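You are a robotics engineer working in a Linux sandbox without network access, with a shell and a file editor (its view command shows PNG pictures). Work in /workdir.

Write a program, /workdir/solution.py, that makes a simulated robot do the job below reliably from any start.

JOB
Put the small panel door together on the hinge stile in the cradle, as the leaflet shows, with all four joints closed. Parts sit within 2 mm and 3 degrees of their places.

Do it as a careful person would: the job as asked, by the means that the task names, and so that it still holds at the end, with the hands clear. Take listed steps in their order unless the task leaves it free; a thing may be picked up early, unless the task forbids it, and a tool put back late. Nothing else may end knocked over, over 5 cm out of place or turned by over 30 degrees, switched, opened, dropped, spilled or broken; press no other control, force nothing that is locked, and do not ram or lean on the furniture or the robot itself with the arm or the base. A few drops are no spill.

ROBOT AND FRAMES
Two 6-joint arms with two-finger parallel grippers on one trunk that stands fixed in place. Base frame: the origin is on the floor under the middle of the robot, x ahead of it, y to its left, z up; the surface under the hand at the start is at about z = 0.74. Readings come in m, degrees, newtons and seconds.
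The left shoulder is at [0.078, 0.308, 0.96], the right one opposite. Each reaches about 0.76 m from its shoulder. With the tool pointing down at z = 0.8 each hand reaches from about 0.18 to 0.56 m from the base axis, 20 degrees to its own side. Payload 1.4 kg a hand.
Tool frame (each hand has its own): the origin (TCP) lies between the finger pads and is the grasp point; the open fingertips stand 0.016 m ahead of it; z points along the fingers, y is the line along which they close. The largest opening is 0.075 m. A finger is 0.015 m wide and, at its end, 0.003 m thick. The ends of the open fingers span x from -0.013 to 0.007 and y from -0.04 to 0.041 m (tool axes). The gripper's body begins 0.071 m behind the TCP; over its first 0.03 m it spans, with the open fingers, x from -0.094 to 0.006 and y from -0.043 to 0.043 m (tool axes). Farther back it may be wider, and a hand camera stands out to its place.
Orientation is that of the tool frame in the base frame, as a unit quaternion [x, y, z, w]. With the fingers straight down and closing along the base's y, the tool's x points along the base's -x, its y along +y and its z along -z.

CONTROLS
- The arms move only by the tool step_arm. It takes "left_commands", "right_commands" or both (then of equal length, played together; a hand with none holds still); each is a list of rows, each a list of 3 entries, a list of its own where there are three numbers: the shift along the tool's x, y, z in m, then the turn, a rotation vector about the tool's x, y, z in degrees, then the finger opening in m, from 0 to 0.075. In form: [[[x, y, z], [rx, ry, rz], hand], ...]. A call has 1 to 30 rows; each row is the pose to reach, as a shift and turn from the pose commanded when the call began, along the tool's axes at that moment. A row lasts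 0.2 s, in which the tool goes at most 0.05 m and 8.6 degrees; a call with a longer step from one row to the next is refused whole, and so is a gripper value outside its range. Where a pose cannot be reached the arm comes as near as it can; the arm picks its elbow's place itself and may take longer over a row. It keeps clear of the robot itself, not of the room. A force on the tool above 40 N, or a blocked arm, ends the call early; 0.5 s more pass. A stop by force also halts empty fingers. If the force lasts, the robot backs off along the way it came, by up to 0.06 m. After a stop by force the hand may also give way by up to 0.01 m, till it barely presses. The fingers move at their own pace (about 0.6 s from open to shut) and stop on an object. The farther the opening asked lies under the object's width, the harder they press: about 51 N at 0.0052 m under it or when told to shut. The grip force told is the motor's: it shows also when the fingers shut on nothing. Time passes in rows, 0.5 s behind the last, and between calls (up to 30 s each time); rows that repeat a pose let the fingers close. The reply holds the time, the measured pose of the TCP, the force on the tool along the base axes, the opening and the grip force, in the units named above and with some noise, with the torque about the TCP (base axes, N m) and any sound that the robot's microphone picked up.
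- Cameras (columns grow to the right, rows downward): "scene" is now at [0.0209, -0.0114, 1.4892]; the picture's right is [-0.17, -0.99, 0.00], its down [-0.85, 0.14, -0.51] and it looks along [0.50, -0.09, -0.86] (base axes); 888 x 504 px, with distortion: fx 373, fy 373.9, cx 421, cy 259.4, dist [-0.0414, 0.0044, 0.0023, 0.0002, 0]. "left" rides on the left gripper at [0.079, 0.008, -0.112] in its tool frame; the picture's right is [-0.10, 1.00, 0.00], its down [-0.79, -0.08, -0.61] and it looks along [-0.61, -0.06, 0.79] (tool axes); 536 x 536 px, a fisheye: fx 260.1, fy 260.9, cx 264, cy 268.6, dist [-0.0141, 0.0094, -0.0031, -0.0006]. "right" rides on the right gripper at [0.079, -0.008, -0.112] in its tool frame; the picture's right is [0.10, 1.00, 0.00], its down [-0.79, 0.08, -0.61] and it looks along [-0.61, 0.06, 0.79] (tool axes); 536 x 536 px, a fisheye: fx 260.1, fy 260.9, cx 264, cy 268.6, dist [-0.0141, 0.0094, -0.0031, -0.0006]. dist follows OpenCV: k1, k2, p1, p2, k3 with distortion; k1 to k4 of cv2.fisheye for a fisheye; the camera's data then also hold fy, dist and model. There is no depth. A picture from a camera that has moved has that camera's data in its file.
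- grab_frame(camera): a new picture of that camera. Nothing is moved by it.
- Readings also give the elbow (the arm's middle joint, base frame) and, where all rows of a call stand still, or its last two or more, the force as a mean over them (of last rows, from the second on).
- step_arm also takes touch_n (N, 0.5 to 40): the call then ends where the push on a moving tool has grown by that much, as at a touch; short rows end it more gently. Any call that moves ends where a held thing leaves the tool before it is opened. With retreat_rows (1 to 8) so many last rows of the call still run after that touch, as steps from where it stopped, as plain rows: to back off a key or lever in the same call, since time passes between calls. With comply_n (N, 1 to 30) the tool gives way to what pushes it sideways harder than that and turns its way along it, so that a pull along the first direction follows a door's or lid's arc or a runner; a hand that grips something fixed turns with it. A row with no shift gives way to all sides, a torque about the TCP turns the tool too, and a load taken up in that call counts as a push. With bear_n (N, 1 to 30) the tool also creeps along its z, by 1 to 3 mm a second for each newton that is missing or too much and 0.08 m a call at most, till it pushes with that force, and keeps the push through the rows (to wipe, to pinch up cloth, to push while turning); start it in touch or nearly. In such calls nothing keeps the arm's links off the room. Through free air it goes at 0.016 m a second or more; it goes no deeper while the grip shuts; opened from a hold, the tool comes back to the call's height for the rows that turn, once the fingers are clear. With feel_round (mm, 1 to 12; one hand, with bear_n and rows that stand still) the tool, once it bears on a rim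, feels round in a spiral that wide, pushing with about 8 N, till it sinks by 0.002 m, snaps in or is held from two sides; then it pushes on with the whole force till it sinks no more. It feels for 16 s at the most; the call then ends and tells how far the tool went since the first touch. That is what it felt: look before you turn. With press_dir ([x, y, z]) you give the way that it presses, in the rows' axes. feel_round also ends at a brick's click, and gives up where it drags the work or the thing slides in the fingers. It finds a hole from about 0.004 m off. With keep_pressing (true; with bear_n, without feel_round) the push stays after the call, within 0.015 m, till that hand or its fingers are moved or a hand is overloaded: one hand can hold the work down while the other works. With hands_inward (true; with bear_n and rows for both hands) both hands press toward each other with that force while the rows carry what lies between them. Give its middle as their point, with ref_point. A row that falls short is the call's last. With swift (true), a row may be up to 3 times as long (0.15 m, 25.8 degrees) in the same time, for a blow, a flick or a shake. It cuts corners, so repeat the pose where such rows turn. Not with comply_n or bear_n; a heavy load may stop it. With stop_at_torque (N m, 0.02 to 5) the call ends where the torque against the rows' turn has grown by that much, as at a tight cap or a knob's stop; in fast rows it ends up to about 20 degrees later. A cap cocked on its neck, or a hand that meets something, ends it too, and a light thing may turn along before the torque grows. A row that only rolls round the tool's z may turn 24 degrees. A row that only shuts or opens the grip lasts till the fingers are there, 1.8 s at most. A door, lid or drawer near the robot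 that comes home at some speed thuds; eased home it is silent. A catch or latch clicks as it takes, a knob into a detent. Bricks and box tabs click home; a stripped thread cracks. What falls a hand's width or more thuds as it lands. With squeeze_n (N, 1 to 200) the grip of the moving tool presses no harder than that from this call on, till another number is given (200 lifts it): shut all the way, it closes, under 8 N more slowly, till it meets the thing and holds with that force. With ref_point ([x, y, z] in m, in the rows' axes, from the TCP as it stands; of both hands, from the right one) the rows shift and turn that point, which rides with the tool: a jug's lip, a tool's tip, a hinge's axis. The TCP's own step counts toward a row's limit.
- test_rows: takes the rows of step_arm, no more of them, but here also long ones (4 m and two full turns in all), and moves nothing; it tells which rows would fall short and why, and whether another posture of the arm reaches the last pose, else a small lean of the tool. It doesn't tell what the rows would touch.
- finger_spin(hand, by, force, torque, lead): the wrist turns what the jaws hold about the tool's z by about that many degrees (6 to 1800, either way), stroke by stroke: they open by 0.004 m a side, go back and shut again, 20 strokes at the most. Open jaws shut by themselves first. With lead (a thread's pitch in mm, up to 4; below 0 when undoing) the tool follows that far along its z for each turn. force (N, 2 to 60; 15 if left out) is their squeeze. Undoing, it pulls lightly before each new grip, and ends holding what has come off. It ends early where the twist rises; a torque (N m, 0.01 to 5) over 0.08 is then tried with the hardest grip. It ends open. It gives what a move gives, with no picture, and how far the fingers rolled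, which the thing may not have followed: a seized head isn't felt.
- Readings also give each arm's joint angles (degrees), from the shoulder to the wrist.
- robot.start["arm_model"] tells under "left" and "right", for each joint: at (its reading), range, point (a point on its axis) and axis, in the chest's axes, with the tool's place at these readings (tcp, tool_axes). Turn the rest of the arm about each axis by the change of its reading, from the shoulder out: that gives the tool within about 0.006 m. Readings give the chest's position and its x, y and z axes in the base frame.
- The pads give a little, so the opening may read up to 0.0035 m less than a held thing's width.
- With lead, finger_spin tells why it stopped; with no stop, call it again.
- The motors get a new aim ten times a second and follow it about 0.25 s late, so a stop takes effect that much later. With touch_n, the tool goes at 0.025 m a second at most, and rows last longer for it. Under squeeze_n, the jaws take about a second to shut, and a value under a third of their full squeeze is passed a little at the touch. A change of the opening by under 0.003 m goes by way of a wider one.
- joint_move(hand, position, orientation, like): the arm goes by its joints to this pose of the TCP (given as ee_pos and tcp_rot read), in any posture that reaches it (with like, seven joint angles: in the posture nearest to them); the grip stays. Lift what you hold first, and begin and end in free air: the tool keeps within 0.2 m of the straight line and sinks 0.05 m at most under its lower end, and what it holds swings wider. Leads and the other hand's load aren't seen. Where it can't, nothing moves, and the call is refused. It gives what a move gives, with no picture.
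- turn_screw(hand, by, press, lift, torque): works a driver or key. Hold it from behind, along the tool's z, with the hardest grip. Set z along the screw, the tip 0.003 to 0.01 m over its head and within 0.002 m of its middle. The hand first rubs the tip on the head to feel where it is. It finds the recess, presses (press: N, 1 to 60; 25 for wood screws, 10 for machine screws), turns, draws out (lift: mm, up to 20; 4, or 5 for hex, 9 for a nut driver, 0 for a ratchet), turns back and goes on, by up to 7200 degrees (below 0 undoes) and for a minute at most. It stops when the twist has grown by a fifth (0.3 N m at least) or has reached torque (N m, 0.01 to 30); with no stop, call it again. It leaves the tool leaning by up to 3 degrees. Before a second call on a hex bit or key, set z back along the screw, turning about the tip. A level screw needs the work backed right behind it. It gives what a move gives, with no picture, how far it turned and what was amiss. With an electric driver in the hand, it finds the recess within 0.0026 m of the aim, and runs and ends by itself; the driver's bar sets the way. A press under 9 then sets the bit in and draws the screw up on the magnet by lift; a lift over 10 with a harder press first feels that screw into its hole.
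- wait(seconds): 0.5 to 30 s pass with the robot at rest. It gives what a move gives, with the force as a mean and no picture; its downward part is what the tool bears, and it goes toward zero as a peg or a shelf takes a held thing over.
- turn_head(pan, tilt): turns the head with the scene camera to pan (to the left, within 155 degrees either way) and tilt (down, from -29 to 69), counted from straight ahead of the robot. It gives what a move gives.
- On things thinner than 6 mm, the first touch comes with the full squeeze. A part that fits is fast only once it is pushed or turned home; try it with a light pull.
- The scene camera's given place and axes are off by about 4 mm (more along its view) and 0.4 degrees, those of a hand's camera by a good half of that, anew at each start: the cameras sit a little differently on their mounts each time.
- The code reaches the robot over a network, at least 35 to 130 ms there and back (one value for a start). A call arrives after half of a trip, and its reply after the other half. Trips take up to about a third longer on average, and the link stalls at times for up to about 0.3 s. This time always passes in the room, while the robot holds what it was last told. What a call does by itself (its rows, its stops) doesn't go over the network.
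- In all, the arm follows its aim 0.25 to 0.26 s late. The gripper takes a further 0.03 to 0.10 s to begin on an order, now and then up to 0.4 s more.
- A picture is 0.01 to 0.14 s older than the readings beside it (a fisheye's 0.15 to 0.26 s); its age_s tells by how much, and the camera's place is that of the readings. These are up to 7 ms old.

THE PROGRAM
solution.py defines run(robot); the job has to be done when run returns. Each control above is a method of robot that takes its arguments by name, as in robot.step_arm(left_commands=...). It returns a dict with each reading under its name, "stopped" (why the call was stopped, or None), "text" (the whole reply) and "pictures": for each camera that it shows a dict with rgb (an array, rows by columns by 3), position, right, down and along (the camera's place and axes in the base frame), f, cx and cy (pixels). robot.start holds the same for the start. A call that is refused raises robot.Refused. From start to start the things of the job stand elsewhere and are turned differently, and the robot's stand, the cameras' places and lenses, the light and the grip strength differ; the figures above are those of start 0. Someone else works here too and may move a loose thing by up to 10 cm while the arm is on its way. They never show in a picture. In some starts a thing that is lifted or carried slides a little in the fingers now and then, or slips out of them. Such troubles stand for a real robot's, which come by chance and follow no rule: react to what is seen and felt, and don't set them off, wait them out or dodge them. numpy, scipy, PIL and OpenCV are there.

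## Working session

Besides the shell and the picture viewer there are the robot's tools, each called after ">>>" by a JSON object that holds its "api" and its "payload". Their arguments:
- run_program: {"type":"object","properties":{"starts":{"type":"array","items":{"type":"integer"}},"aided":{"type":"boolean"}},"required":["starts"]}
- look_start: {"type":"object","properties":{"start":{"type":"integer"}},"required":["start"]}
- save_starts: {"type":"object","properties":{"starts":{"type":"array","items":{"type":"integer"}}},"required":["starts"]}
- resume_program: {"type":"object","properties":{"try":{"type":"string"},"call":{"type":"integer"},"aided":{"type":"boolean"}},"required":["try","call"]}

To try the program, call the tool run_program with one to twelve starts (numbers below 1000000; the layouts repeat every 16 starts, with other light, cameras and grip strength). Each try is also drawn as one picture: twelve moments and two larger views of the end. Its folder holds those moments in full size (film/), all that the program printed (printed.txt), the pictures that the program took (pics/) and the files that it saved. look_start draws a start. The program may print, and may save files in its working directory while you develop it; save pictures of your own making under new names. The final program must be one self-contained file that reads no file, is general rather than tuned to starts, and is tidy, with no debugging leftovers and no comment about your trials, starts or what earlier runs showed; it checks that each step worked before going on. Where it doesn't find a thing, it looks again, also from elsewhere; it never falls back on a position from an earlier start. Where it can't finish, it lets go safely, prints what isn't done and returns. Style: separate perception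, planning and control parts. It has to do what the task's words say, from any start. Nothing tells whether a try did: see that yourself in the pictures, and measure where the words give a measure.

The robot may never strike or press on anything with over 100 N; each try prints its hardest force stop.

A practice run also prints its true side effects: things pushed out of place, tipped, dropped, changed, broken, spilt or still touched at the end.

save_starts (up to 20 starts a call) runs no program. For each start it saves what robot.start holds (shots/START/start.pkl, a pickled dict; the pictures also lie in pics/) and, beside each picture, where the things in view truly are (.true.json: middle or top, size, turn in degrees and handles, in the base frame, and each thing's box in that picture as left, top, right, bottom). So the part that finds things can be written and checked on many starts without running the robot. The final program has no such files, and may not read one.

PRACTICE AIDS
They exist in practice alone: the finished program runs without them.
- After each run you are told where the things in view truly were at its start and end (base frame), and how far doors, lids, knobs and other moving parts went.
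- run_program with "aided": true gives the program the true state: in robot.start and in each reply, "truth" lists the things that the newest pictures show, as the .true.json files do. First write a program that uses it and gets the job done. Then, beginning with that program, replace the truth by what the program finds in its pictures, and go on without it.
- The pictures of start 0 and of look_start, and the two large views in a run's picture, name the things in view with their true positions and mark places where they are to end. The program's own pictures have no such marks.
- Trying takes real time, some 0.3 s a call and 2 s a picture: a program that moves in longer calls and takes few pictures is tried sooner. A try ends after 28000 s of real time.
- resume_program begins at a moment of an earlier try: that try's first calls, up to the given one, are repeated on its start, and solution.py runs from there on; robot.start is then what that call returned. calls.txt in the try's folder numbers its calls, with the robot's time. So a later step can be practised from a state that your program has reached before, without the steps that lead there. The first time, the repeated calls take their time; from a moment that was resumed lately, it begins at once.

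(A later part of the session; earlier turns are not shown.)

```bash
cd /workdir/dev && cat p1_geo.py p2_parts.py p3_robot.py
```

```text
"""Assembles the panel door: both rails into the hinge stile, the panel between them, the plain stile on top."""
import collections
import contextlib
import copy
import itertools

import cv2
import numpy as np
from scipy import ndimage
from scipy.spatial.transform import Rotation


class Trouble(Exception):
    """A step could not be planned or did not work."""


# ======================================================================================================
# Geometry
# ======================================================================================================

EX, EY, UP = np.eye(3)
MM = 0.001
DEG = np.pi / 180
RANDOM = np.random.default_rng(0)


def unit(v):
    v = np.asarray(v, float)
    return v / np.linalg.norm(v)


def directions(vectors):
    return vectors / np.linalg.norm(vectors, axis=-1, keepdims=True)


def pose(R=None, p=(0, 0, 0)):
    T = np.eye(4)
    if R is not None:
        T[:3, :3] = R
    T[:3, 3] = p
    return T


def inv(T):
    return pose(T[:3, :3].T, -T[:3, :3].T @ T[:3, 3])


def rot(vector):
    return cv2.Rodrigues(np.asarray(vector, float))[0]


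def rotvec(T):
    R = T[:3, :3]
    v = np.array([R[2, 1] - R[1, 2], R[0, 2] - R[2, 0], R[1, 0] - R[0, 1]]) / 2
    s, c = np.linalg.norm(v), (np.trace(R) - 1) / 2
    if c < -0.99:
        return Rotation.from_matrix(R).as_rotvec()
    return v * np.arctan2(s, c) / s if s > 1e-12 else v


def apply(T, points):
    return np.asarray(points, float) @ T[:3, :3].T + T[:3, 3]


def place(T, points):
    """Points of a frame for each of a stack of poses."""
    return (T[:, :3].reshape(-1, 4) @ np.vstack([points.T, np.ones(len(points))])).reshape(-1, 3, len(points)).swapaxes(1, 2)


def shifted(T, d):
    return pose(T[:3, :3], T[:3, 3] + d)


def turned(T, vector, about):
    R = rot(vector)
    return pose(R @ T[:3, :3], about + R @ (T[:3, 3] - about))


def nudged(T, d):
    """T shifted by d[:3] and turned about its own origin by d[3:], both along the base axes."""
    return pose(rot(d[3:]) @ T[:3, :3], T[:3, 3] + d[:3])


def difference(A, B):
    """The nudge that takes B to A."""
    return np.concatenate([A[:3, 3] - B[:3, 3], rotvec(A[:3, :3] @ B[:3, :3].T)])


def apart(A, B):
    d = difference(A, B)
    return np.linalg.norm(d[:3]), np.linalg.norm(d[3:])


def blend(A, B, s):
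    return nudged(A, s * difference(B, A))


def frame(p, z, y):
    z = unit(z)
    y = unit(np.asarray(y, float) - z * np.dot(y, z))
    return pose(np.column_stack([np.cross(y, z), y, z]), p)


def skew(v):
    return np.array([[0, -v[2], v[1]], [v[2], 0, -v[0]], [-v[1], v[0], 0]])


def spread(shift, turn, axes=None):
    """Covariance of a nudge from standard deviations in mm and degrees."""
    cov = np.diag(np.concatenate([np.ones(3) * shift * MM, np.ones(3) * turn * DEG]) ** 2)
    if axes is None:
        return cov
    Q = np.kron(np.eye(2), axes[:3, :3])
    return Q @ cov @ Q.T


# ======================================================================================================
# The parts and their shapes
# ======================================================================================================

TABLE_Z = 0.74
WOOD, RED, WHITE = range(3)


def box(x, y, z):
    """Two corners from three ranges in mm; a single number stands for a range symmetric about zero."""
    return np.array([(-r, r) if np.isscalar(r) else r for r in (x, y, z)], float).T * MM


class Shape:
    """Blocks with slots cut out of them, kept as solid boxes and as sample points on edges and faces."""

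    def __init__(self, blocks, slots=(), materials=None):
        self.blocks = np.array(blocks)
        self.slots = np.array(slots).reshape(-1, 2, 3)
        self.materials = np.array(materials or [WOOD] * len(blocks))
        self.bounds = np.array([self.blocks[:, 0].min(0), self.blocks[:, 1].max(0)])
        self.corners = np.array([list(itertools.product(*block.T)) for block in self.blocks])
        grid = [np.unique(np.concatenate([self.blocks, self.slots])[:, :, k].round(7)) for k in range(3)]
        middles = np.stack(np.meshgrid(*[(g[1:] + g[:-1]) / 2 for g in grid], indexing='ij'), -1)
        solid = self._within(self.blocks, middles).any(-1) & ~self._within(self.slots, middles).any(-1)
        self.boxes = self._merge(grid, solid.copy())
        self.lines = list(self._lines(grid, np.pad(solid, 1)))
        self._sample_edges()
        self._sample_faces()

    @staticmethod
    def _within(boxes, points):
        return ((points[..., None, :] > boxes[:, 0]) & (points[..., None, :] < boxes[:, 1])).all(-1)

    @staticmethod
    def _merge(grid, solid):
        boxes = []
        while solid.any():
            lo = np.argwhere(solid)[0]
            hi = lo + 1
            for k in range(3):
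                while hi[k] < solid.shape[k]:
                    more = hi + np.eye(3, dtype=int)[k]
                    if not solid[tuple(map(slice, lo, more))].all():
                        break
                    hi = more
            solid[tuple(map(slice, lo, hi))] = False
            boxes.append([[grid[k][c[k]] for k in range(3)] for c in (lo, hi)])
        return np.array(boxes)

    @staticmethod
    def _lines(grid, solid):
        """Yields each edge as its two ends, the normals of its two faces and whether it is convex."""
        axis = np.eye(3)
        for k in range(3):
            a, b = (k + 1) % 3, (k + 2) % 3
            cells = np.transpose(solid, (a, b, k))
            for i, j in itertools.product(range(len(grid[a])), range(len(grid[b]))):
                base, start = axis[a] * grid[a][i] + axis[b] * grid[b][j], 0
                for around, run in itertools.groupby(map(tuple, cells[i:i + 2, j:j + 2, 1:-1].reshape(4, -1).T)):
                    end = start + len(list(run))
                    if sum(around) in (1, 3):
                        convex = sum(around) == 1
                        odd, s = around.index(convex), 1 if convex else -1
                        yield (base + axis[k] * grid[k][start], base + axis[k] * grid[k][end],
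                               s * axis[a] * (1 - 2 * (odd // 2)), s * axis[b] * (1 - 2 * (odd % 2)), convex)
                    start = end

    def _material_at(self, point):
        return self.materials[self._within(self.blocks, point).argmax()]

    def _sample_edges(self):
        rows, e = [], 0.2 * MM
        for number, (p, q, n1, n2, convex) in enumerate(self.lines):
            middle, length = (p + q) / 2, np.linalg.norm(q - p)
            if convex:
                slotted = [self._within(self.slots, middle + e * (a - b)).any()
                           and self._within(self.blocks, middle + e * (a - b)).any() for a, b in ((n1, n2), (n2, n1))]
                if all(slotted):
                    continue
                dark = n1 * slotted[0] + n2 * slotted[1]
                material = self._material_at(middle - e * (n1 + n2))
            else:
                first, second = self._material_at(middle + e * (n1 - n2)), self._material_at(middle + e * (n2 - n1))
                if first == second:
                    continue
                dark, material = np.zeros(3), min(first, second)
                if first != material:
                    n1, n2 = n2, n1
            count = max(1, int((length - 2 * MM) / (1.5 * MM)))
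            for i in range(count):
                s = 0.5 + (i - (count - 1) / 2) * 1.5 * MM / length
                rows.append([*(p + s * (q - p)), *unit(q - p), *n1, *n2, *dark, convex, material, number, i - count // 2])
        rows = np.array(rows)
        self.points, self.along, self.n1, self.n2, self.dark = (rows[:, 3 * i:3 * i + 3] for i in range(5))
        self.convex = rows[:, 15] > 0
        self.material, self.line, self.order = rows[:, 16:].astype(int).T

    def _sample_faces(self):
        rows = []
        for (lo, hi), material in zip(self.blocks, self.materials):
            ticks = [np.linspace(a, b, 2 * max(1, round((b - a) / (9 * MM))) + 1)[1::2] for a, b in zip(lo, hi)]
            for k, side in itertools.product(range(3), (0, 1)):
                normal = np.eye(3)[k] * (2 * side - 1)
                face = ticks[:k] + [[(lo, hi)[side][k]]] + ticks[k + 1:]
                rows += [[*p, *normal, material] for p in itertools.product(*face)]
        rows = np.array(rows)
        outside = ~self._within(self.blocks, rows[:, :3] + 0.1 * MM * rows[:, 3:6]).any(-1)
        rows = rows[outside & ~self._within(self.slots, rows[:, :3] - 0.1 * MM * rows[:, 3:6]).any(-1)]
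        rows = np.random.default_rng(0).permutation(rows)[:300]
        self.skin, self.skin_normal, self.skin_material = rows[:, :3], rows[:, 3:6], rows[:, 6].astype(int)


CRADLE = Shape([box(165, 40, (-57, -23)), box(140, 9.5, (-23, 0))], [box(132.3, 3.4, (-8, 1))], [RED, WOOD])
RAIL = Shape([box(22.5, 9.5, 55), box(14.5, 3.1, 76.8)], [box((14.5, 23), 3.4, 56)])
PANEL = Shape([box(102, 3, 62)], materials=[WHITE])
STILE = Shape([box(140, 9.5, 22.5)], [box(132.3, 3.4, (-23, -14.5))])
RAIL_REST = Shape([box(45, 75, 15)], [box(16.5, (36, 44), (-8, 16)), box(16.5, (-44, -36), (-8, 16))])
PANEL_REST = Shape([box(60, 75, 15)], [box(61, (36, 44), (-7, 16)), box(61, (-50.5, -29.5), (3, 16))])
FULL_REST = Shape([box(60, 75, 15), box(102, (37, 43), (-7, 117)), box(140, (-49.5, -30.5), (3, 48))], materials=[WOOD, WHITE, WOOD])
SLOTS = {PANEL: np.array([0, 40, 55]) * MM, STILE: np.array([0, -40, 25.5]) * MM}
HOMES = {RAIL: [pose(None, [-0.1175, 0, 0.055]), pose(rot(UP * np.pi), [0.1175, 0, 0.055])],
         PANEL: [pose(None, 0.055 * UP)], STILE: [pose(None, 0.1325 * UP)]}  # Places in the door, in the cradle's frame.
GROOVE_AXES = {RAIL: np.eye(3), STILE: rot(EY * np.pi / 2)}  # x points out of the grooved face, z runs along the groove.
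LEAFLET = Shape([box(213, 1, (-50, 255))], materials=[WHITE])
LEAFLET_STAND = Shape([box(213, (-1, 70), (-50, 255))], materials=[WHITE])
THINGS = {'cradle': CRADLE, 'leaflet': LEAFLET, 'panel rest': PANEL_REST, 'rail rest': RAIL_REST,
          'panel': PANEL, 'stile': STILE, 'rail 1': RAIL, 'rail 2': RAIL}


def stance(shape, roll=0, pitch=0, lift=0, spin=0):
    """The pose of a shape on the bench, turned about its own y by spin, about z by roll and then about the base's x by pitch."""
    R = rot(EX * pitch * DEG) @ rot(UP * roll * DEG) @ rot(EY * spin * DEG)
    return pose(R, UP * (TABLE_Z + lift * MM - (shape.corners @ R[2]).min()))


STANCES = {CRADLE: [stance(CRADLE)], RAIL_REST: [stance(RAIL_REST)], PANEL_REST: [stance(PANEL_REST)],
           FULL_REST: [stance(FULL_REST)], LEAFLET: [stance(LEAFLET, pitch=-31)],
           RAIL: [stance(RAIL, 0, 90), stance(RAIL, 90, 90), stance(RAIL), stance(RAIL, 0, 90, 19), stance(RAIL, 0, 90, 32),
                  stance(RAIL, 90, 72)] + [stance(RAIL, 0, pitch) for pitch in (58, 68, 78)],
           PANEL: [stance(PANEL, lift=8), stance(PANEL, 0, 90), stance(PANEL, 0, 90, 30)]
           + [stance(PANEL, 0, pitch, spin=spin) for pitch in (30, 58, 76) for spin in (0, 40, 90, 140)],
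           STILE: [stance(STILE, lift=18), stance(STILE), stance(STILE, 0, 90), stance(STILE, 0, 90, 20), stance(STILE, 0, 90, 32),
                   stance(STILE, 0, 50), stance(STILE, 0, 78, spin=90), stance(STILE, spin=12), stance(STILE, 0, 60, spin=25)]}


class Body:
    """A thing with its estimated pose and the covariance of that.

    A seated part is anchored to its place. Of a rail or stile, groove is the evidence that its groove is on the side assumed.
    """

    def __init__(self, name, shape, T, cov=None):
        self.name, self.shape, self.T = name, shape, T
        self.cov = spread(3, 2) if cov is None else cov
        self.groove, self.doubtful, self.anchor = 0.0, False, None

    def at(self, T):
        moved = Body(self.name, self.shape, T, self.cov)
        moved.groove = self.groove
        return moved

    @property
    def groove_frame(self):
        return self.T @ pose(GROOVE_AXES[self.shape])

    def face_groove(self):
        """Turns the part's frame round if the groove was seen on its other side."""
        if self.groove < 0:
            self.T, self.groove, self.anchor = self.T @ pose(rot(GROOVE_AXES[self.shape][:, 2] * np.pi)), -self.groove, None

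    @property
    def corners(self):
        return apply(self.T, self.shape.corners.reshape(-1, 3))

    def _local(self, points):
        back = inv(self.T).astype(np.float32)
        return back[:3, :3] @ np.reshape(points, (-1, 3)).astype(np.float32, copy=False).T + back[:3, 3:]

    def distance(self, points):
        """Signed distance of each point from the outline, with the slots taken as filled."""
        local, nearest = self._local(points), np.inf
        for lo, hi in self.shape.blocks[..., None].astype(np.float32):
            d = np.maximum(lo - local, local - hi)
            nearest = np.minimum(nearest, np.sqrt((np.maximum(d, 0) ** 2).sum(0)) + np.minimum(d.max(0), 0))
        return nearest.reshape(points.shape[:-1])

    def hides(self, eye, points):
        """Which of the points lie behind solid wood as seen from the eye."""
        eye = self._local(eye)
        ray = self._local(points) - eye
        ray = np.where(np.abs(ray) < 1e-9, 1e-9, ray)
        a, b = (self.shape.boxes[..., None].swapaxes(0, 1).astype(np.float32) - eye) / ray
        enter, leave = np.minimum(a, b).max(1), np.maximum(a, b).min(1)
        return ((enter < leave) & (enter < 1) & (leave > 0)).any(0)


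# ======================================================================================================
# The robot's build: kinematics and outline
# ======================================================================================================

SIDES = {'left': 1.0, 'right': -1.0}
Q_LOW = np.array([-148, -88, 2, -88, 2, -118]) * DEG
Q_HIGH = np.array([173, 118, 175, 88, 178, 118]) * DEG
STIFFNESS = np.array([80, 80, 80, 10, 10, 10.0])
UPPER_ARM, FOREARM, FOREARM_SET = 0.264, np.hypot(0.245, 0.06), np.arctan2(0.06, 0.245)
WRIST = np.array([-0.044, 0, -0.1663])
CAMERA_BALLS = np.array([(x, 0, -122, 13) for x in (0, 25, 50)] + [(84, y, -120, 24) for y in (-6, 6)]) * MM
HAND_BLOCKS = Shape([box((-94, 6), 43, (-170, -63)), box((-55, 7), 40, (-63, -25))])
LINK = Shape([box(42, 42, 42)])
OPEN = 0.075


def forward(side, q):
    """The tool's pose for joint angles or a stack of them."""
    s, q = SIDES[side], np.asarray(q)
    c, n, zero = np.cos(q[..., 0:1]), -s * np.sin(q[..., 0:1]), 0 * q[..., 0:1]
    out, across = np.concatenate([c, n, zero], -1), np.concatenate([-n, c, zero], -1)

    def toward(angle):
        return out * np.sin(angle) + UP * np.cos(angle)

    pitch, swing, roll = q[..., 1:4].sum(-1, keepdims=True), s * (q[..., 4:5] - np.pi / 2), -s * q[..., 5:6]
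    z = toward(pitch) * np.cos(swing) + across * np.sin(swing)
    under = toward(pitch + np.pi / 2)
    x = under * np.cos(roll) + np.cross(z, under) * np.sin(roll)
    wrist = ([.06, .3 * s, .96] + .02 * out + UPPER_ARM * toward(q[..., 1:2])
             + FOREARM * toward(q[..., 1:2] + q[..., 2:3] - FOREARM_SET) + .074 * toward(pitch))
    T = np.zeros(q.shape[:-1] + (4, 4))
    T[..., :3, :] = np.stack([x, np.cross(z, x), z, wrist - WRIST[0] * x - WRIST[2] * z], -1)
    T[..., 3, 3] = 1
    return T


def jacobian(side, q, point=None):
    """Nudge of a point riding with the tool, the TCP by default, per radian of each joint."""
    T, *moved = forward(side, q + np.vstack([np.zeros(6), 1e-6 * np.eye(6)]))
    rider = np.eye(4) if point is None else inv(T) @ pose(None, point)
    return np.array([difference(M @ rider, T @ rider) for M in moved]).T / 1e-6


def joints(side, T):
    """Joint angles for a tool pose or a stack of them; NaN where the arm is too short."""
    s = SIDES[side]
    x, z = T[..., :3, 0], T[..., :3, 2]
    w = T[..., :3, 3] + T[..., :3, :3] @ WRIST - [.06, .3 * s, .96]
    heading = np.arctan2(w[..., 1], w[..., 0])
    c, n = np.cos(heading), np.sin(heading)
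    pitch = np.arctan2(-z[..., 2], z[..., 0] * c + z[..., 1] * n)
    swing = np.arcsin(np.clip(z[..., 1] * c - z[..., 0] * n, -1, 1))
    top = np.stack([c * np.sin(pitch), n * np.sin(pitch), np.cos(pitch)], -1)
    roll = np.arctan2(-(np.cross(top, x) * z).sum(-1), -(top * x).sum(-1))
    out = np.hypot(w[..., 0], w[..., 1]) - .02 - .074 * np.cos(pitch)
    high = w[..., 2] + .074 * np.sin(pitch)
    d = np.hypot(out, high)
    d = np.where((d < UPPER_ARM + FOREARM - 1e-6) & (d > 0.05), d, np.nan)
    shoulder = np.arctan2(out, high) - np.arccos((UPPER_ARM ** 2 + d * d - FOREARM ** 2) / (2 * UPPER_ARM * d))
    elbow = np.pi - np.arccos((UPPER_ARM ** 2 + FOREARM ** 2 - d * d) / (2 * UPPER_ARM * FOREARM)) + FOREARM_SET
    return np.stack([-s * heading, shoulder, elbow, pitch - shoulder - elbow + np.pi / 2, np.pi / 2 + s * swing, -s * roll], -1)


def slack(q):
    """Degrees that the joints have left to their limits, the stretched elbow included."""
    room = np.minimum(q - Q_LOW, Q_HIGH - q)
    room[..., 2] = np.minimum(room[..., 2], 0.5 * (q[..., 2] - FOREARM_SET) - 6 * DEG)
    return np.nan_to_num(room.min(-1) / DEG, nan=-99.0)


def camera_mount(side):
    s = SIDES[side]
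    return frame([0.079, 0.0083 * s, -0.1125], [-0.6077, -0.0588 * s, 0.792], [-0.7884, -0.0749 * s, -0.6105])


def hand_outline(width):
    """Convex pieces of the fingers and the gripper's body, as corner points in the tool frame."""
    def section(s, z, back, thick):
        return [(x, s * (width / 2 / MM + y), z) for x in (-back, 7) for y in (0, thick)]

    pieces = []
    for s in (1, -1):
        pieces += [section(s, 16, 8, 3) + section(s, -25, 42, 11), section(s, -25, 42, 11) + section(s, -62, 70, 24) + section(s, -70, 75, 24)]
    pieces.append(list(itertools.product((-94, 6), (-43, 43), (-63, -95))))
    pieces.append(list(itertools.product((-74, -14), (-30, 30), (-95, -170))))
    return [np.array(piece) * MM for piece in pieces]


def wire(corners, count=5):
    """Points along all chords of a convex piece, so that its outline stays right in a fisheye."""
    return np.vstack([np.linspace(a, b, count) for a, b in itertools.combinations(corners, 2)])


def hand_balls(width):
    """Centres and radii of balls that fill out a hand, in the tool frame; the camera's are for either side."""
    balls = []
    for s in (1, -1):
        for z, back, thick in ((14.5, 8, 3), (4, 17, 5), (-8, 28, 7), (-25, 42, 11), (-42, 55, 16), (-60, 70, 24)):
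            r = thick / 2
            balls += [(x, s * (width / 2 / MM + r), z, r) for x in np.linspace(r - back, 7 - r, 2 if z > 0 else 3)]
    balls += [(x, y, -77, 15) for x in (-80, -56, -32, -8) for y in (-31, 0, 31)]
    balls += [(-44, 0, z, 33) for z in (-112, -140, -166)]
    balls = np.vstack([np.array(balls) * MM, CAMERA_BALLS])
    return balls[:, :3], balls[:, 3]


def arm_balls(side, q):
    """Centres and radii of balls along the links, for a stack of joint angles."""
    s = SIDES[side]
    out = np.stack([np.cos(q[:, 0]), -s * np.sin(q[:, 0]), 0 * q[:, 0]], -1)

    def toward(angle):
        return out * np.sin(angle)[:, None] + UP * np.cos(angle)[:, None]

    shoulder = [.06, .3 * s, .96] + .02 * out
    elbow = shoulder + UPPER_ARM * toward(q[:, 1])
    wrist = elbow + FOREARM * toward(q[:, 1] + q[:, 2] - FOREARM_SET)
    pitch = q[:, 1:4].sum(1)
    swivel = wrist + .074 * toward(pitch) + .05 * toward(pitch - np.pi / 2)
    centres = [(shoulder + elbow) / 2, elbow] + [elbow + k * (wrist - elbow) for k in (.25, .5, .75, 1)] + [(wrist + swivel) / 2, swivel]
    return np.stack(centres, 1), np.array([.05, .06, .05, .045, .04, .042, .042, .04])
```

```bash
cd /workdir/dev && cat p4_vision.py p5_calib.py
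```

```text
# ======================================================================================================
# Perception: pictures, and fitting shapes to them
# ======================================================================================================

def smooth_step(x, lo, hi):
    return np.clip((x - lo) / (hi - lo), 0, 1)


def sample(image, pixels):
    """Bilinear values of an image at an array of pixel positions."""
    flat = pixels.reshape(-1, 2).astype(np.float32)
    padded = np.zeros((-(-max(len(flat), 1) // 1024) * 1024, 2), np.float32)
    padded[:len(flat)] = flat
    values = cv2.remap(image, padded.reshape(-1, 1024, 2), None, cv2.INTER_LINEAR, borderMode=cv2.BORDER_REPLICATE)
    return values.reshape(len(padded), -1)[:len(flat)].reshape(pixels.shape[:-1] + image.shape[2:])


class View:
    """One picture with its camera model, its estimated pose T and maps of what each pixel may show."""

    def __init__(self, picture, table_tint=None):
        self.lens = picture
        along = unit(picture['along'])
        right = unit(picture['right'] - along * (along @ picture['right']))
        self.read = pose(np.column_stack([right, np.cross(along, right), along]), picture['position'])
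        self.T = self.read.copy()
        rgb = picture['rgb'].astype(np.float32)
        self.size = np.array(rgb.shape[1::-1])
        self.free = np.zeros(rgb.shape[:2], np.float32)
        self.free[3:-3, 3:-3] = 1
        if picture['model'] == 'fisheye':
            self.free *= ndimage.binary_erosion(ndimage.binary_fill_holes(cv2.medianBlur(picture['rgb'], 5).max(-1) > 7), iterations=5)
        self.colour = rgb @ np.array([[.33, 1, .5], [.34, -1, .5], [.33, 0, -1]], np.float32)
        soft = np.log(cv2.GaussianBlur(rgb, (0, 0), 0.7) + 3)
        tint = np.dstack([soft[..., 0] - soft[..., 1], soft[..., 2] - soft[..., 1], soft[..., 1]])
        self.tint = self._table_tint(tint) if table_tint is None else table_tint
        self.redness, blueness, light = np.moveaxis(tint - self.tint.astype(np.float32), -1, 0)
        ratio = -blueness / np.maximum(self.redness, 0.05)
        self.table = 1 - smooth_step(self.redness, 0.05, 0.11)
        red = smooth_step(self.redness, 0.28, 0.4) * (1 - smooth_step(ratio, 0.24, 0.36)) * (1 - smooth_step(light, 0.0, 0.3))
        wood = smooth_step(self.redness, 0.12, 0.22) * smooth_step(-blueness, 0.02, 0.08) * (1 - red)
        glare = np.maximum(smooth_step(rgb[..., 0], 246, 253) * smooth_step(rgb[..., 1] - rgb[..., 2], 10, 25),
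                           smooth_step(light, 0.3, 0.45) * smooth_step(-blueness, 0, 0.03) * (1 - self.table))
        self.table *= 1 - glare
        white = (1 - self.table) * (1 - red) * (1 - wood) * smooth_step(light, -1.1, -0.6)
        self.light, self.blank = light, smooth_step(rgb[..., 0], 240, 252)
        self.maps = np.dstack([np.maximum(wood, glare), red, white]).astype(np.float32)

    def _table_tint(self, tint):
        """The colour of the green bench top, against which all other colours are judged."""
        usable = tint[(self.free > 0) & (tint[..., 2] > np.log(45))]
        green = usable[:, 0] + 0.5 * usable[:, 1]
        return np.median(usable[green < np.percentile(green, 4) + 0.03], axis=0)

    def image_of(self, points):
        """Pixels of points given in the camera's own frame."""
        lens, k = self.lens, [float(k) for k in self.lens['dist']]
        x, y, z = np.moveaxis(points, -1, 0)
        if lens['model'] == 'fisheye':
            r = np.sqrt(x * x + y * y) + 1e-12
            t = np.minimum(np.arctan2(r, z), 1.6)
            s = t * (1 + t * t * (k[0] + t * t * (k[1] + t * t * (k[2] + t * t * k[3])))) / r
            u, v = x * s, y * s
        else:
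            z = np.maximum(z, np.sqrt(x * x + y * y) / 2.2 + 1e-9)
            x, y = x / z, y / z
            r2 = x * x + y * y
            s = 1 + r2 * (k[0] + r2 * (k[1] + r2 * k[4]))
            u, v = x * s + 2 * k[2] * x * y + k[3] * (r2 + 2 * x * x), y * s + k[2] * (r2 + 2 * y * y) + 2 * k[3] * x * y
        return np.stack([lens['f'] * u + lens['cx'], lens['fy'] * v + lens['cy']], -1)

    def project(self, points):
        return self.image_of((points - self.T[:3, 3]) @ self.T[:3, :3])

    def rays(self, pixels):
        """Unit directions in the base frame through the pixels."""
        lens = self.lens
        K = np.array([[lens['f'], 0, lens['cx']], [0, lens['fy'], lens['cy']], [0, 0, 1.0]])
        undistort = cv2.fisheye.undistortPoints if lens['model'] == 'fisheye' else cv2.undistortPoints
        flat = undistort(np.asarray(pixels, float).reshape(-1, 1, 2), K, np.asarray(lens['dist'], float))[:, 0]
        d = np.column_stack([flat, np.ones(len(flat))])
        return d / np.linalg.norm(d, axis=1, keepdims=True) @ self.T[:3, :3].T

    def on_plane(self, pixels, z):
        d = self.rays(pixels)
        return self.T[:3, 3] + d * ((z - self.T[2, 3]) / np.minimum(d[:, 2], -1e-3))[:, None]

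    def paint(self, outlines, margin=0):
        """A mask of the convex outlines, which are given as pixels."""
        mask = np.zeros(self.free.shape, np.uint8)
        for pixels in outlines:
            cv2.fillConvexPoly(mask, cv2.convexHull(np.round(pixels * 16).astype(np.int32)), 1, shift=4)
        return cv2.dilate(mask, cv2.getStructuringElement(cv2.MORPH_ELLIPSE, (2 * margin + 1,) * 2))

    def cover(self, outlines, margin):
        """Marks the convex outlines, given as pixels, as hidden."""
        self.free *= 1 - self.paint(outlines, margin)

    def unhidden(self, points, bodies):
        seen = np.ones(len(points), bool)
        for body in bodies:
            seen[seen] = ~body.hides(self.T[:3, 3], points[seen])
        return seen


class Edges:
    """The edge points of one body that a view should show, and what is to be expected across each."""

    def __init__(self, view, body, bodies, spacing=4.0, masked=True):
        self.view, self.body = view, body
        shape, R, eye = body.shape, body.T[:3, :3], view.T[:3, 3]
        points = apply(body.T, shape.points)
        sight = eye - points
        sight /= np.linalg.norm(sight, axis=1, keepdims=True)
        n1, n2 = shape.n1 @ R.T, shape.n2 @ R.T
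        f1, f2 = (n1 * sight).sum(1), (n2 * sight).sum(1)
        pixels = view.project(points)
        tangent = view.project(points + 1.5 * MM * shape.along @ R.T) - pixels
        pitch = np.linalg.norm(tangent, axis=1) + 1e-6
        stride = 2 ** np.round(np.log2(np.maximum(spacing / pitch, 1))).astype(int)
        keep = (shape.order % stride == 0) & (pitch > 0.25) & np.where(shape.convex, np.maximum(f1, f2), np.minimum(f1, f2)).clip(0).astype(bool)
        if masked:
            keep &= sample(view.free, pixels) > 0.99
        keep[keep] = view.unhidden((points + 0.15 * MM * (n1 + n2))[keep], bodies)
        self.index = np.flatnonzero(keep)
        self.local, self.pixels, self.material = shape.points[keep], pixels[keep], shape.material[keep]
        self.tangent = tangent[keep] / pitch[keep, None]
        self.normal = self.tangent[:, ::-1] * [1, -1]
        points, n1, n2, convex = points[keep], n1[keep], n2[keep], shape.convex[keep]

        def across(direction):
            return np.sign(((view.project(points + 0.1 * MM * direction) - self.pixels) * self.normal).sum(1))

        self.dark = across(shape.dark[keep] @ R.T) * shape.dark[keep].any(1)
        outline = ~convex | (np.minimum(f1, f2)[keep] <= 0.03)
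        self.outward = across(np.where(convex[:, None], n1 + n2, -n1)) * outline * (self.dark == 0)

    def __len__(self):
        return len(self.local)

    def measure(self, reach):
        """Finds, within reach pixels across each edge point, the strongest steps of colour."""
        view = self.view
        offsets = np.arange(-reach - 2, reach + 2.01, 0.5)
        across = self.pixels[:, None] + offsets[:, None] * self.normal[:, None]
        strip = across[:, :, None] + np.array([-1.4, 0, 1.4])[:, None] * self.tangent[:, None, None]
        colour = sample(view.colour, strip).mean(2)
        step = colour[:, 3:-1] - colour[:, 1:-3] + 0.6 * (colour[:, 4:] - colour[:, :-4])
        size = np.sqrt((step ** 2) @ np.array([1, 2.5, 1.5], np.float32))
        peak = (size[:, 1:-1] > size[:, :-2]) & (size[:, 1:-1] >= size[:, 2:])
        bend = np.minimum(size[:, :-2] - 2 * size[:, 1:-1] + size[:, 2:], -1e-6)
        place = offsets[3:-3] + 0.25 * np.clip((size[:, :-2] - size[:, 2:]) / bend, -1, 1)
        contrast = size[:, 1:-1] / (colour[:, 3:-3, 0] + 30)
        strength = contrast ** 2 / (contrast ** 2 + 0.2 ** 2)
        kind = np.take_along_axis(sample(view.maps, across), self.material[:, None, None], 2)[..., 0]
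        leaving = (kind[:, :-6] - kind[:, 6:]) * self.outward[:, None]
        leaving = np.where(self.material[:, None] == WHITE, np.maximum(leaving, 0), leaving)
        inner = np.where(self.outward[:, None] > 0, kind[:, :-6], kind[:, 6:])
        factor = np.where(self.outward[:, None] != 0, np.clip(0.15 + 0.35 * inner + 0.5 * leaving, 0.02, 1),
                          0.1 + 0.4 * np.minimum(kind[:, :-6], kind[:, 6:]))
        darker = -step[:, 1:-1, 0] * self.dark[:, None]
        factor = np.where(self.dark[:, None] != 0, np.where(darker > 0, 0.9, 0.02), factor)
        self.strength = strength * factor * peak * (sample(view.free, across[:, 3:-3]) > 0.99)
        best = np.argsort(-self.strength, axis=1)[:, :4]
        self.strength, self.place = np.take_along_axis(self.strength, best, 1), np.take_along_axis(place, best, 1)

    def residuals(self, width):
        """Distance to the likeliest step across each point, and how far it can be trusted."""
        points = apply(self.body.T, self.local)
        gap = self.place - ((self.view.project(points) - self.pixels) * self.normal).sum(1)[:, None]
        weight = self.strength * np.exp(-0.5 * (gap / width) ** 2)
        best = weight.argmax(1)[:, None]
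        return points, np.take_along_axis(gap, best, 1)[:, 0], np.take_along_axis(weight, best, 1)[:, 0]

    def gradient(self, points):
        """Pixels across the edge per metre that a point moves along the base axes."""
        here = self.view.project(points)
        return np.stack([((self.view.project(points + 1e-5 * e) - here) * self.normal).sum(1) for e in np.eye(3)], 1) / 1e-5

    def support(self):
        """Mean agreement of the outline and the slot rims with the picture, from 0 to 1."""
        telling = (self.outward != 0) | (self.dark != 0)
        return float(self.residuals(0.8)[2][telling].mean()) if telling.any() else 0.0


class Fit:
    """Adjusts the poses of bodies and views together until the bodies' edges match the pictures."""

    def __init__(self, views, bodies, others=()):
        self.views, self.bodies, self.all = list(views), list(bodies), list(bodies) + list(others)
        self.nodes, self.priors, self.edges = [], [], []

    def loosen(self, node, cov, T=None, base=None):
        """Lets a pose vary about T, which is given in the frame of base if there is one."""
        if node not in self.nodes:
            self.nodes.append(node)
        if T is None:
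            T = node.T.copy() if base is None else inv(base.T) @ node.T
        self.priors.append((node, base, T, np.linalg.inv(cov)))
        return self

    def _columns(self, node):
        start = 6 * self.nodes.index(node)
        return slice(start, start + 6)

    def _step(self, width):
        n = 6 * len(self.nodes)
        H, g = np.zeros((n, n)), np.zeros(n)
        for edges in self.edges:
            points, gap, weight = edges.residuals(width)
            slope = edges.gradient(points)
            J = np.zeros((len(points), n))
            for node, sign in ((edges.body, 1), (edges.view, -1)):
                if node in self.nodes:
                    J[:, self._columns(node)] = sign * np.hstack([slope, np.cross(points - node.T[:3, 3], slope)])
            weighted = J.T * weight / max(width, 0.8) ** 2
            H += weighted @ J
            g += weighted @ gap
        self.strain = 0.0
        for node, base, T, information in self.priors:
            error = difference(T if base is None else base.T @ T, node.T)
            J = np.zeros((6, n))
            J[:, self._columns(node)] = np.eye(6)
            if base in self.nodes:
                lever = skew(node.T[:3, 3] - base.T[:3, 3])
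                J[:, self._columns(base)] = -np.block([[np.eye(3), -lever], [np.zeros((3, 3)), np.eye(3)]])
            H += J.T @ information @ J
            g += J.T @ information @ error
            self.strain += error @ information @ error
        self.cov = np.linalg.inv(H)
        for node, d in zip(self.nodes, (self.cov @ g).reshape(-1, 6)):
            node.T = nudged(node.T, d)

    def solve(self, widths=(3, 2, 1.2, 0.8)):
        for width in widths:
            self.edges = [e for v in self.views for b in self.bodies if len(e := Edges(v, b, self.all))]
            for edges in self.edges:
                edges.measure(np.ceil(2.5 * width))
            for _ in range(4):
                self._step(width)
        return self

    def support(self, body=None, view=None):
        """Agreement with the pictures, from 0 to 1, and the number of edge points it rests on."""
        chosen = [e for e in self.edges if body in (None, e.body) and view in (None, e.view)]
        counts = [np.count_nonzero((e.outward != 0) | (e.dark != 0)) for e in chosen]
        return sum(e.support() * n for e, n in zip(chosen, counts)) / max(sum(counts), 1), sum(counts)

    def worth(self):
        """How much of the pictures is explained, less what that strains the expectations."""
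        support, count = self.support()
        return support * count - 0.3 * self.strain

    def weakest(self, body):
        """The least agreement with any picture that shows enough of the body; the panel's pale edges count for more."""
        supports = [support for support, count in (self.support(body, view) for view in self.views) if count > 25]
        return float(min(supports, default=1.0)) * (1.6 if body.shape is PANEL else 1)

    def covariance(self, node):
        return self.cov[self._columns(node), self._columns(node)]


def search(node, cov, views, bodies, others=(), keep=3, seed=0):
    """Coarse poses for one view or one body, drawn from cov, at which the bodies' colours match the pictures best."""
    random, origin = np.random.default_rng(seed), node.T[:3, 3]
    root, sets = np.linalg.cholesky(cov), []
    for view, body in itertools.product(views, bodies):
        edges = Edges(view, body, [*bodies, *others], spacing=7.0, masked=False)
        rim = edges.outward != 0
        if rim.any():
            sets.append((view, apply(body.T, edges.local[rim]), (edges.normal * edges.outward[:, None])[rim], edges.material[rim]))
    if not sets:
        return [node.T.copy()]
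    blurred = {}

    def score(draws, blur):
        d = draws @ root.T
        moves = np.tile(np.eye(4), (len(d), 1, 1))
        moves[:, :3, :3] = Rotation.from_rotvec(d[:, 3:]).as_matrix()
        moves[:, :3, 3] = origin + d[:, :3] - moves[:, :3, :3] @ origin
        if node in views:
            moves = np.linalg.inv(moves)
        total = -0.15 * (draws ** 2).sum(1)
        for view, points, outward, material in sets:
            pixels = view.image_of(place(inv(view.T) @ moves, points).astype(np.float32))
            if (view, blur) not in blurred:
                blurred[view, blur] = cv2.GaussianBlur(np.dstack([(view.maps - 0.4) * view.free[..., None], view.light]), (0, 0), blur)
            inner, outer = (sample(blurred[view, blur], pixels + np.float32(s * blur * outward)) for s in (-1.2, 1.2))
            fits = (inner - 0.8 * outer)[:, np.arange(len(points)), material]
            if (material == WHITE).all():
                fits = np.maximum(fits, inner[..., WHITE] * 1.8 * np.tanh(6 * np.abs(inner - outer)[..., 3]) * sample(view.free, pixels))
            total = total + fits.sum(1)
        return total

    draws = np.vstack([np.zeros(6), random.normal(size=(900, 6)) * random.uniform(0.4, 1.3, (900, 1))])
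    for blur, scale, survivors in ((5.0, 0.35, 16), (3.0, 0.2, 12), (3.0, 0.1, 10), (1.6, 0.06, 10), (1.6, 0.03, 10)):
        best = draws[np.argsort(-score(draws, blur))[:survivors]]
        draws = np.vstack([best, np.repeat(best, 25, 0) + scale * random.normal(size=(25 * survivors, 6))])
    found = []
    for draw in draws[np.argsort(-score(draws, 1.6))[:60]]:
        if len(found) < keep and all(np.linalg.norm(draw - other) > 0.3 for other in found):
            found.append(draw)
    return [nudged(node.T, root @ draw) for draw in found]


def align(node, cov, views, bodies, others, mean=None):
    """Moves a view or a body to the best fit that starts from its own pose or a searched one. Returns that fit's worth."""
    def fitted(start):
        node.T = start
        fit = Fit(views, bodies, others).loosen(node, cov, expected if mean is None else mean).solve((3, 1.5))
        return fit.worth(), node.T, fit.support()[0]

    expected = node.T
    trials = [fitted(expected)]
    if trials[0][2] < 0.5 or np.trace(cov[:3, :3]) > (9 * MM) ** 2:
        node.T = expected
        trials += [fitted(start) for start in search(node, cov, views, bodies, others, keep=2)]
    worth, node.T, _ = max(trials, key=lambda trial: trial[0])
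    return worth


# ======================================================================================================
# Perception: where the hands truly are
# ======================================================================================================

class Calibration:
    """Kalman estimate of how an arm differs from its readings: its base, its joints' zeros and sag, its camera's seat."""

    SIGMA = np.concatenate([np.full(3, 9 * MM), np.full(2, 0.9 * DEG), np.array([1, 1.2, 1.2, 2.5, 2.2, 2.2]) * DEG,
                            np.array([.5, .5, .5, .5, .4, .4]) * DEG, np.full(3, 1.6 * MM), np.full(3, 0.25 * DEG)])
    PLAY = np.array([0.3, 0.15, 0.15, 0.3, 0.35, 0.35]) * DEG

    def __init__(self, side):
        self.side, self.P, self.postures = side, np.diag(self.SIGMA ** 2), []
        self.local = np.eye(4)
        self._set(np.zeros(len(self.SIGMA)))

    def _set(self, x):
        self.x = x
        foot = np.array([.06, .3 * SIDES[self.side], .9])
        self.base = self.local @ shifted(turned(np.eye(4), [x[3], x[4], 0], foot), x[:3])
        self.mount = nudged(camera_mount(self.side), x[17:23])

    def bend(self, q):
        """True joint angles less those read."""
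        pitch, swing = q[..., 1:4].sum(-1), q[..., 4] - np.pi / 2
        reach = np.sin(pitch) * (1 + np.cos(swing)) / 2
        load = np.stack([np.sin(q[..., 1]), np.sin(q[..., 1] + q[..., 2] - FOREARM_SET), reach, np.tanh(6 * reach),
                         np.tanh(4 * np.sin(swing) * np.cos(pitch)), np.tanh(4 * np.sin(pitch) * np.sin(q[..., 5]))], -1)
        return self.x[5:11] + (load * self.x[11:17]) @ np.eye(6)[[1, 2, 3, 3, 4, 5]]

    def tool(self, q):
        return self.base @ forward(self.side, q + self.bend(q))

    def camera(self, q):
        return self.tool(q) @ self.mount

    def joints(self, T):
        """Readings at which the tool truly has the pose, or each of a stack of poses."""
        q = joints(self.side, inv(self.base) @ T)
        return q - self.bend(q - self.bend(q))

    def slack(self, q):
        """Degrees left to the joints' limits, both as read and as they truly stand."""
        return np.minimum(slack(q), slack(q + self.bend(q)) + 1)

    def room(self, T):
        return self.slack(self.joints(T))

    def _sensitivity(self, q):
        x, here, columns = self.x, self.camera(q), []
        for step in np.eye(len(x)) * 1e-5:
            self._set(x + step)
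            columns.append(difference(self.camera(q), here) / 1e-5)
        self._set(x)
        return np.array(columns).T

    def doubt(self, q):
        """Covariance of the camera's predicted pose."""
        H, J = self._sensitivity(q), jacobian(self.side, q, self.camera(q)[:3, 3])
        return H @ self.P @ H.T + (J * self.PLAY ** 2) @ J.T + spread(1.0, 0.12)

    def correct(self, q=None, T=None):
        """Makes the camera's pose at q come out as T, for moves near q; with no arguments, undoes that."""
        self.local = np.eye(4) if q is None else T @ inv(self.camera(q)) @ self.local
        self._set(self.x)

    def learn(self, q, T, cov):
        """Takes in a camera pose that was fitted with doubt(q) as its prior, once for each posture."""
        self.correct()
        if all(np.abs(q - seen).max() > 8 * DEG for seen in self.postures):
            self.postures.append(q)
            prior = self.doubt(q)
            gain = self.P @ self._sensitivity(q).T @ np.linalg.inv(prior)
            self._set(self.x + gain @ difference(T, self.camera(q)))
            self.P = self.P - gain @ (prior - cov) @ gain.T
        self.correct(q, T)
```

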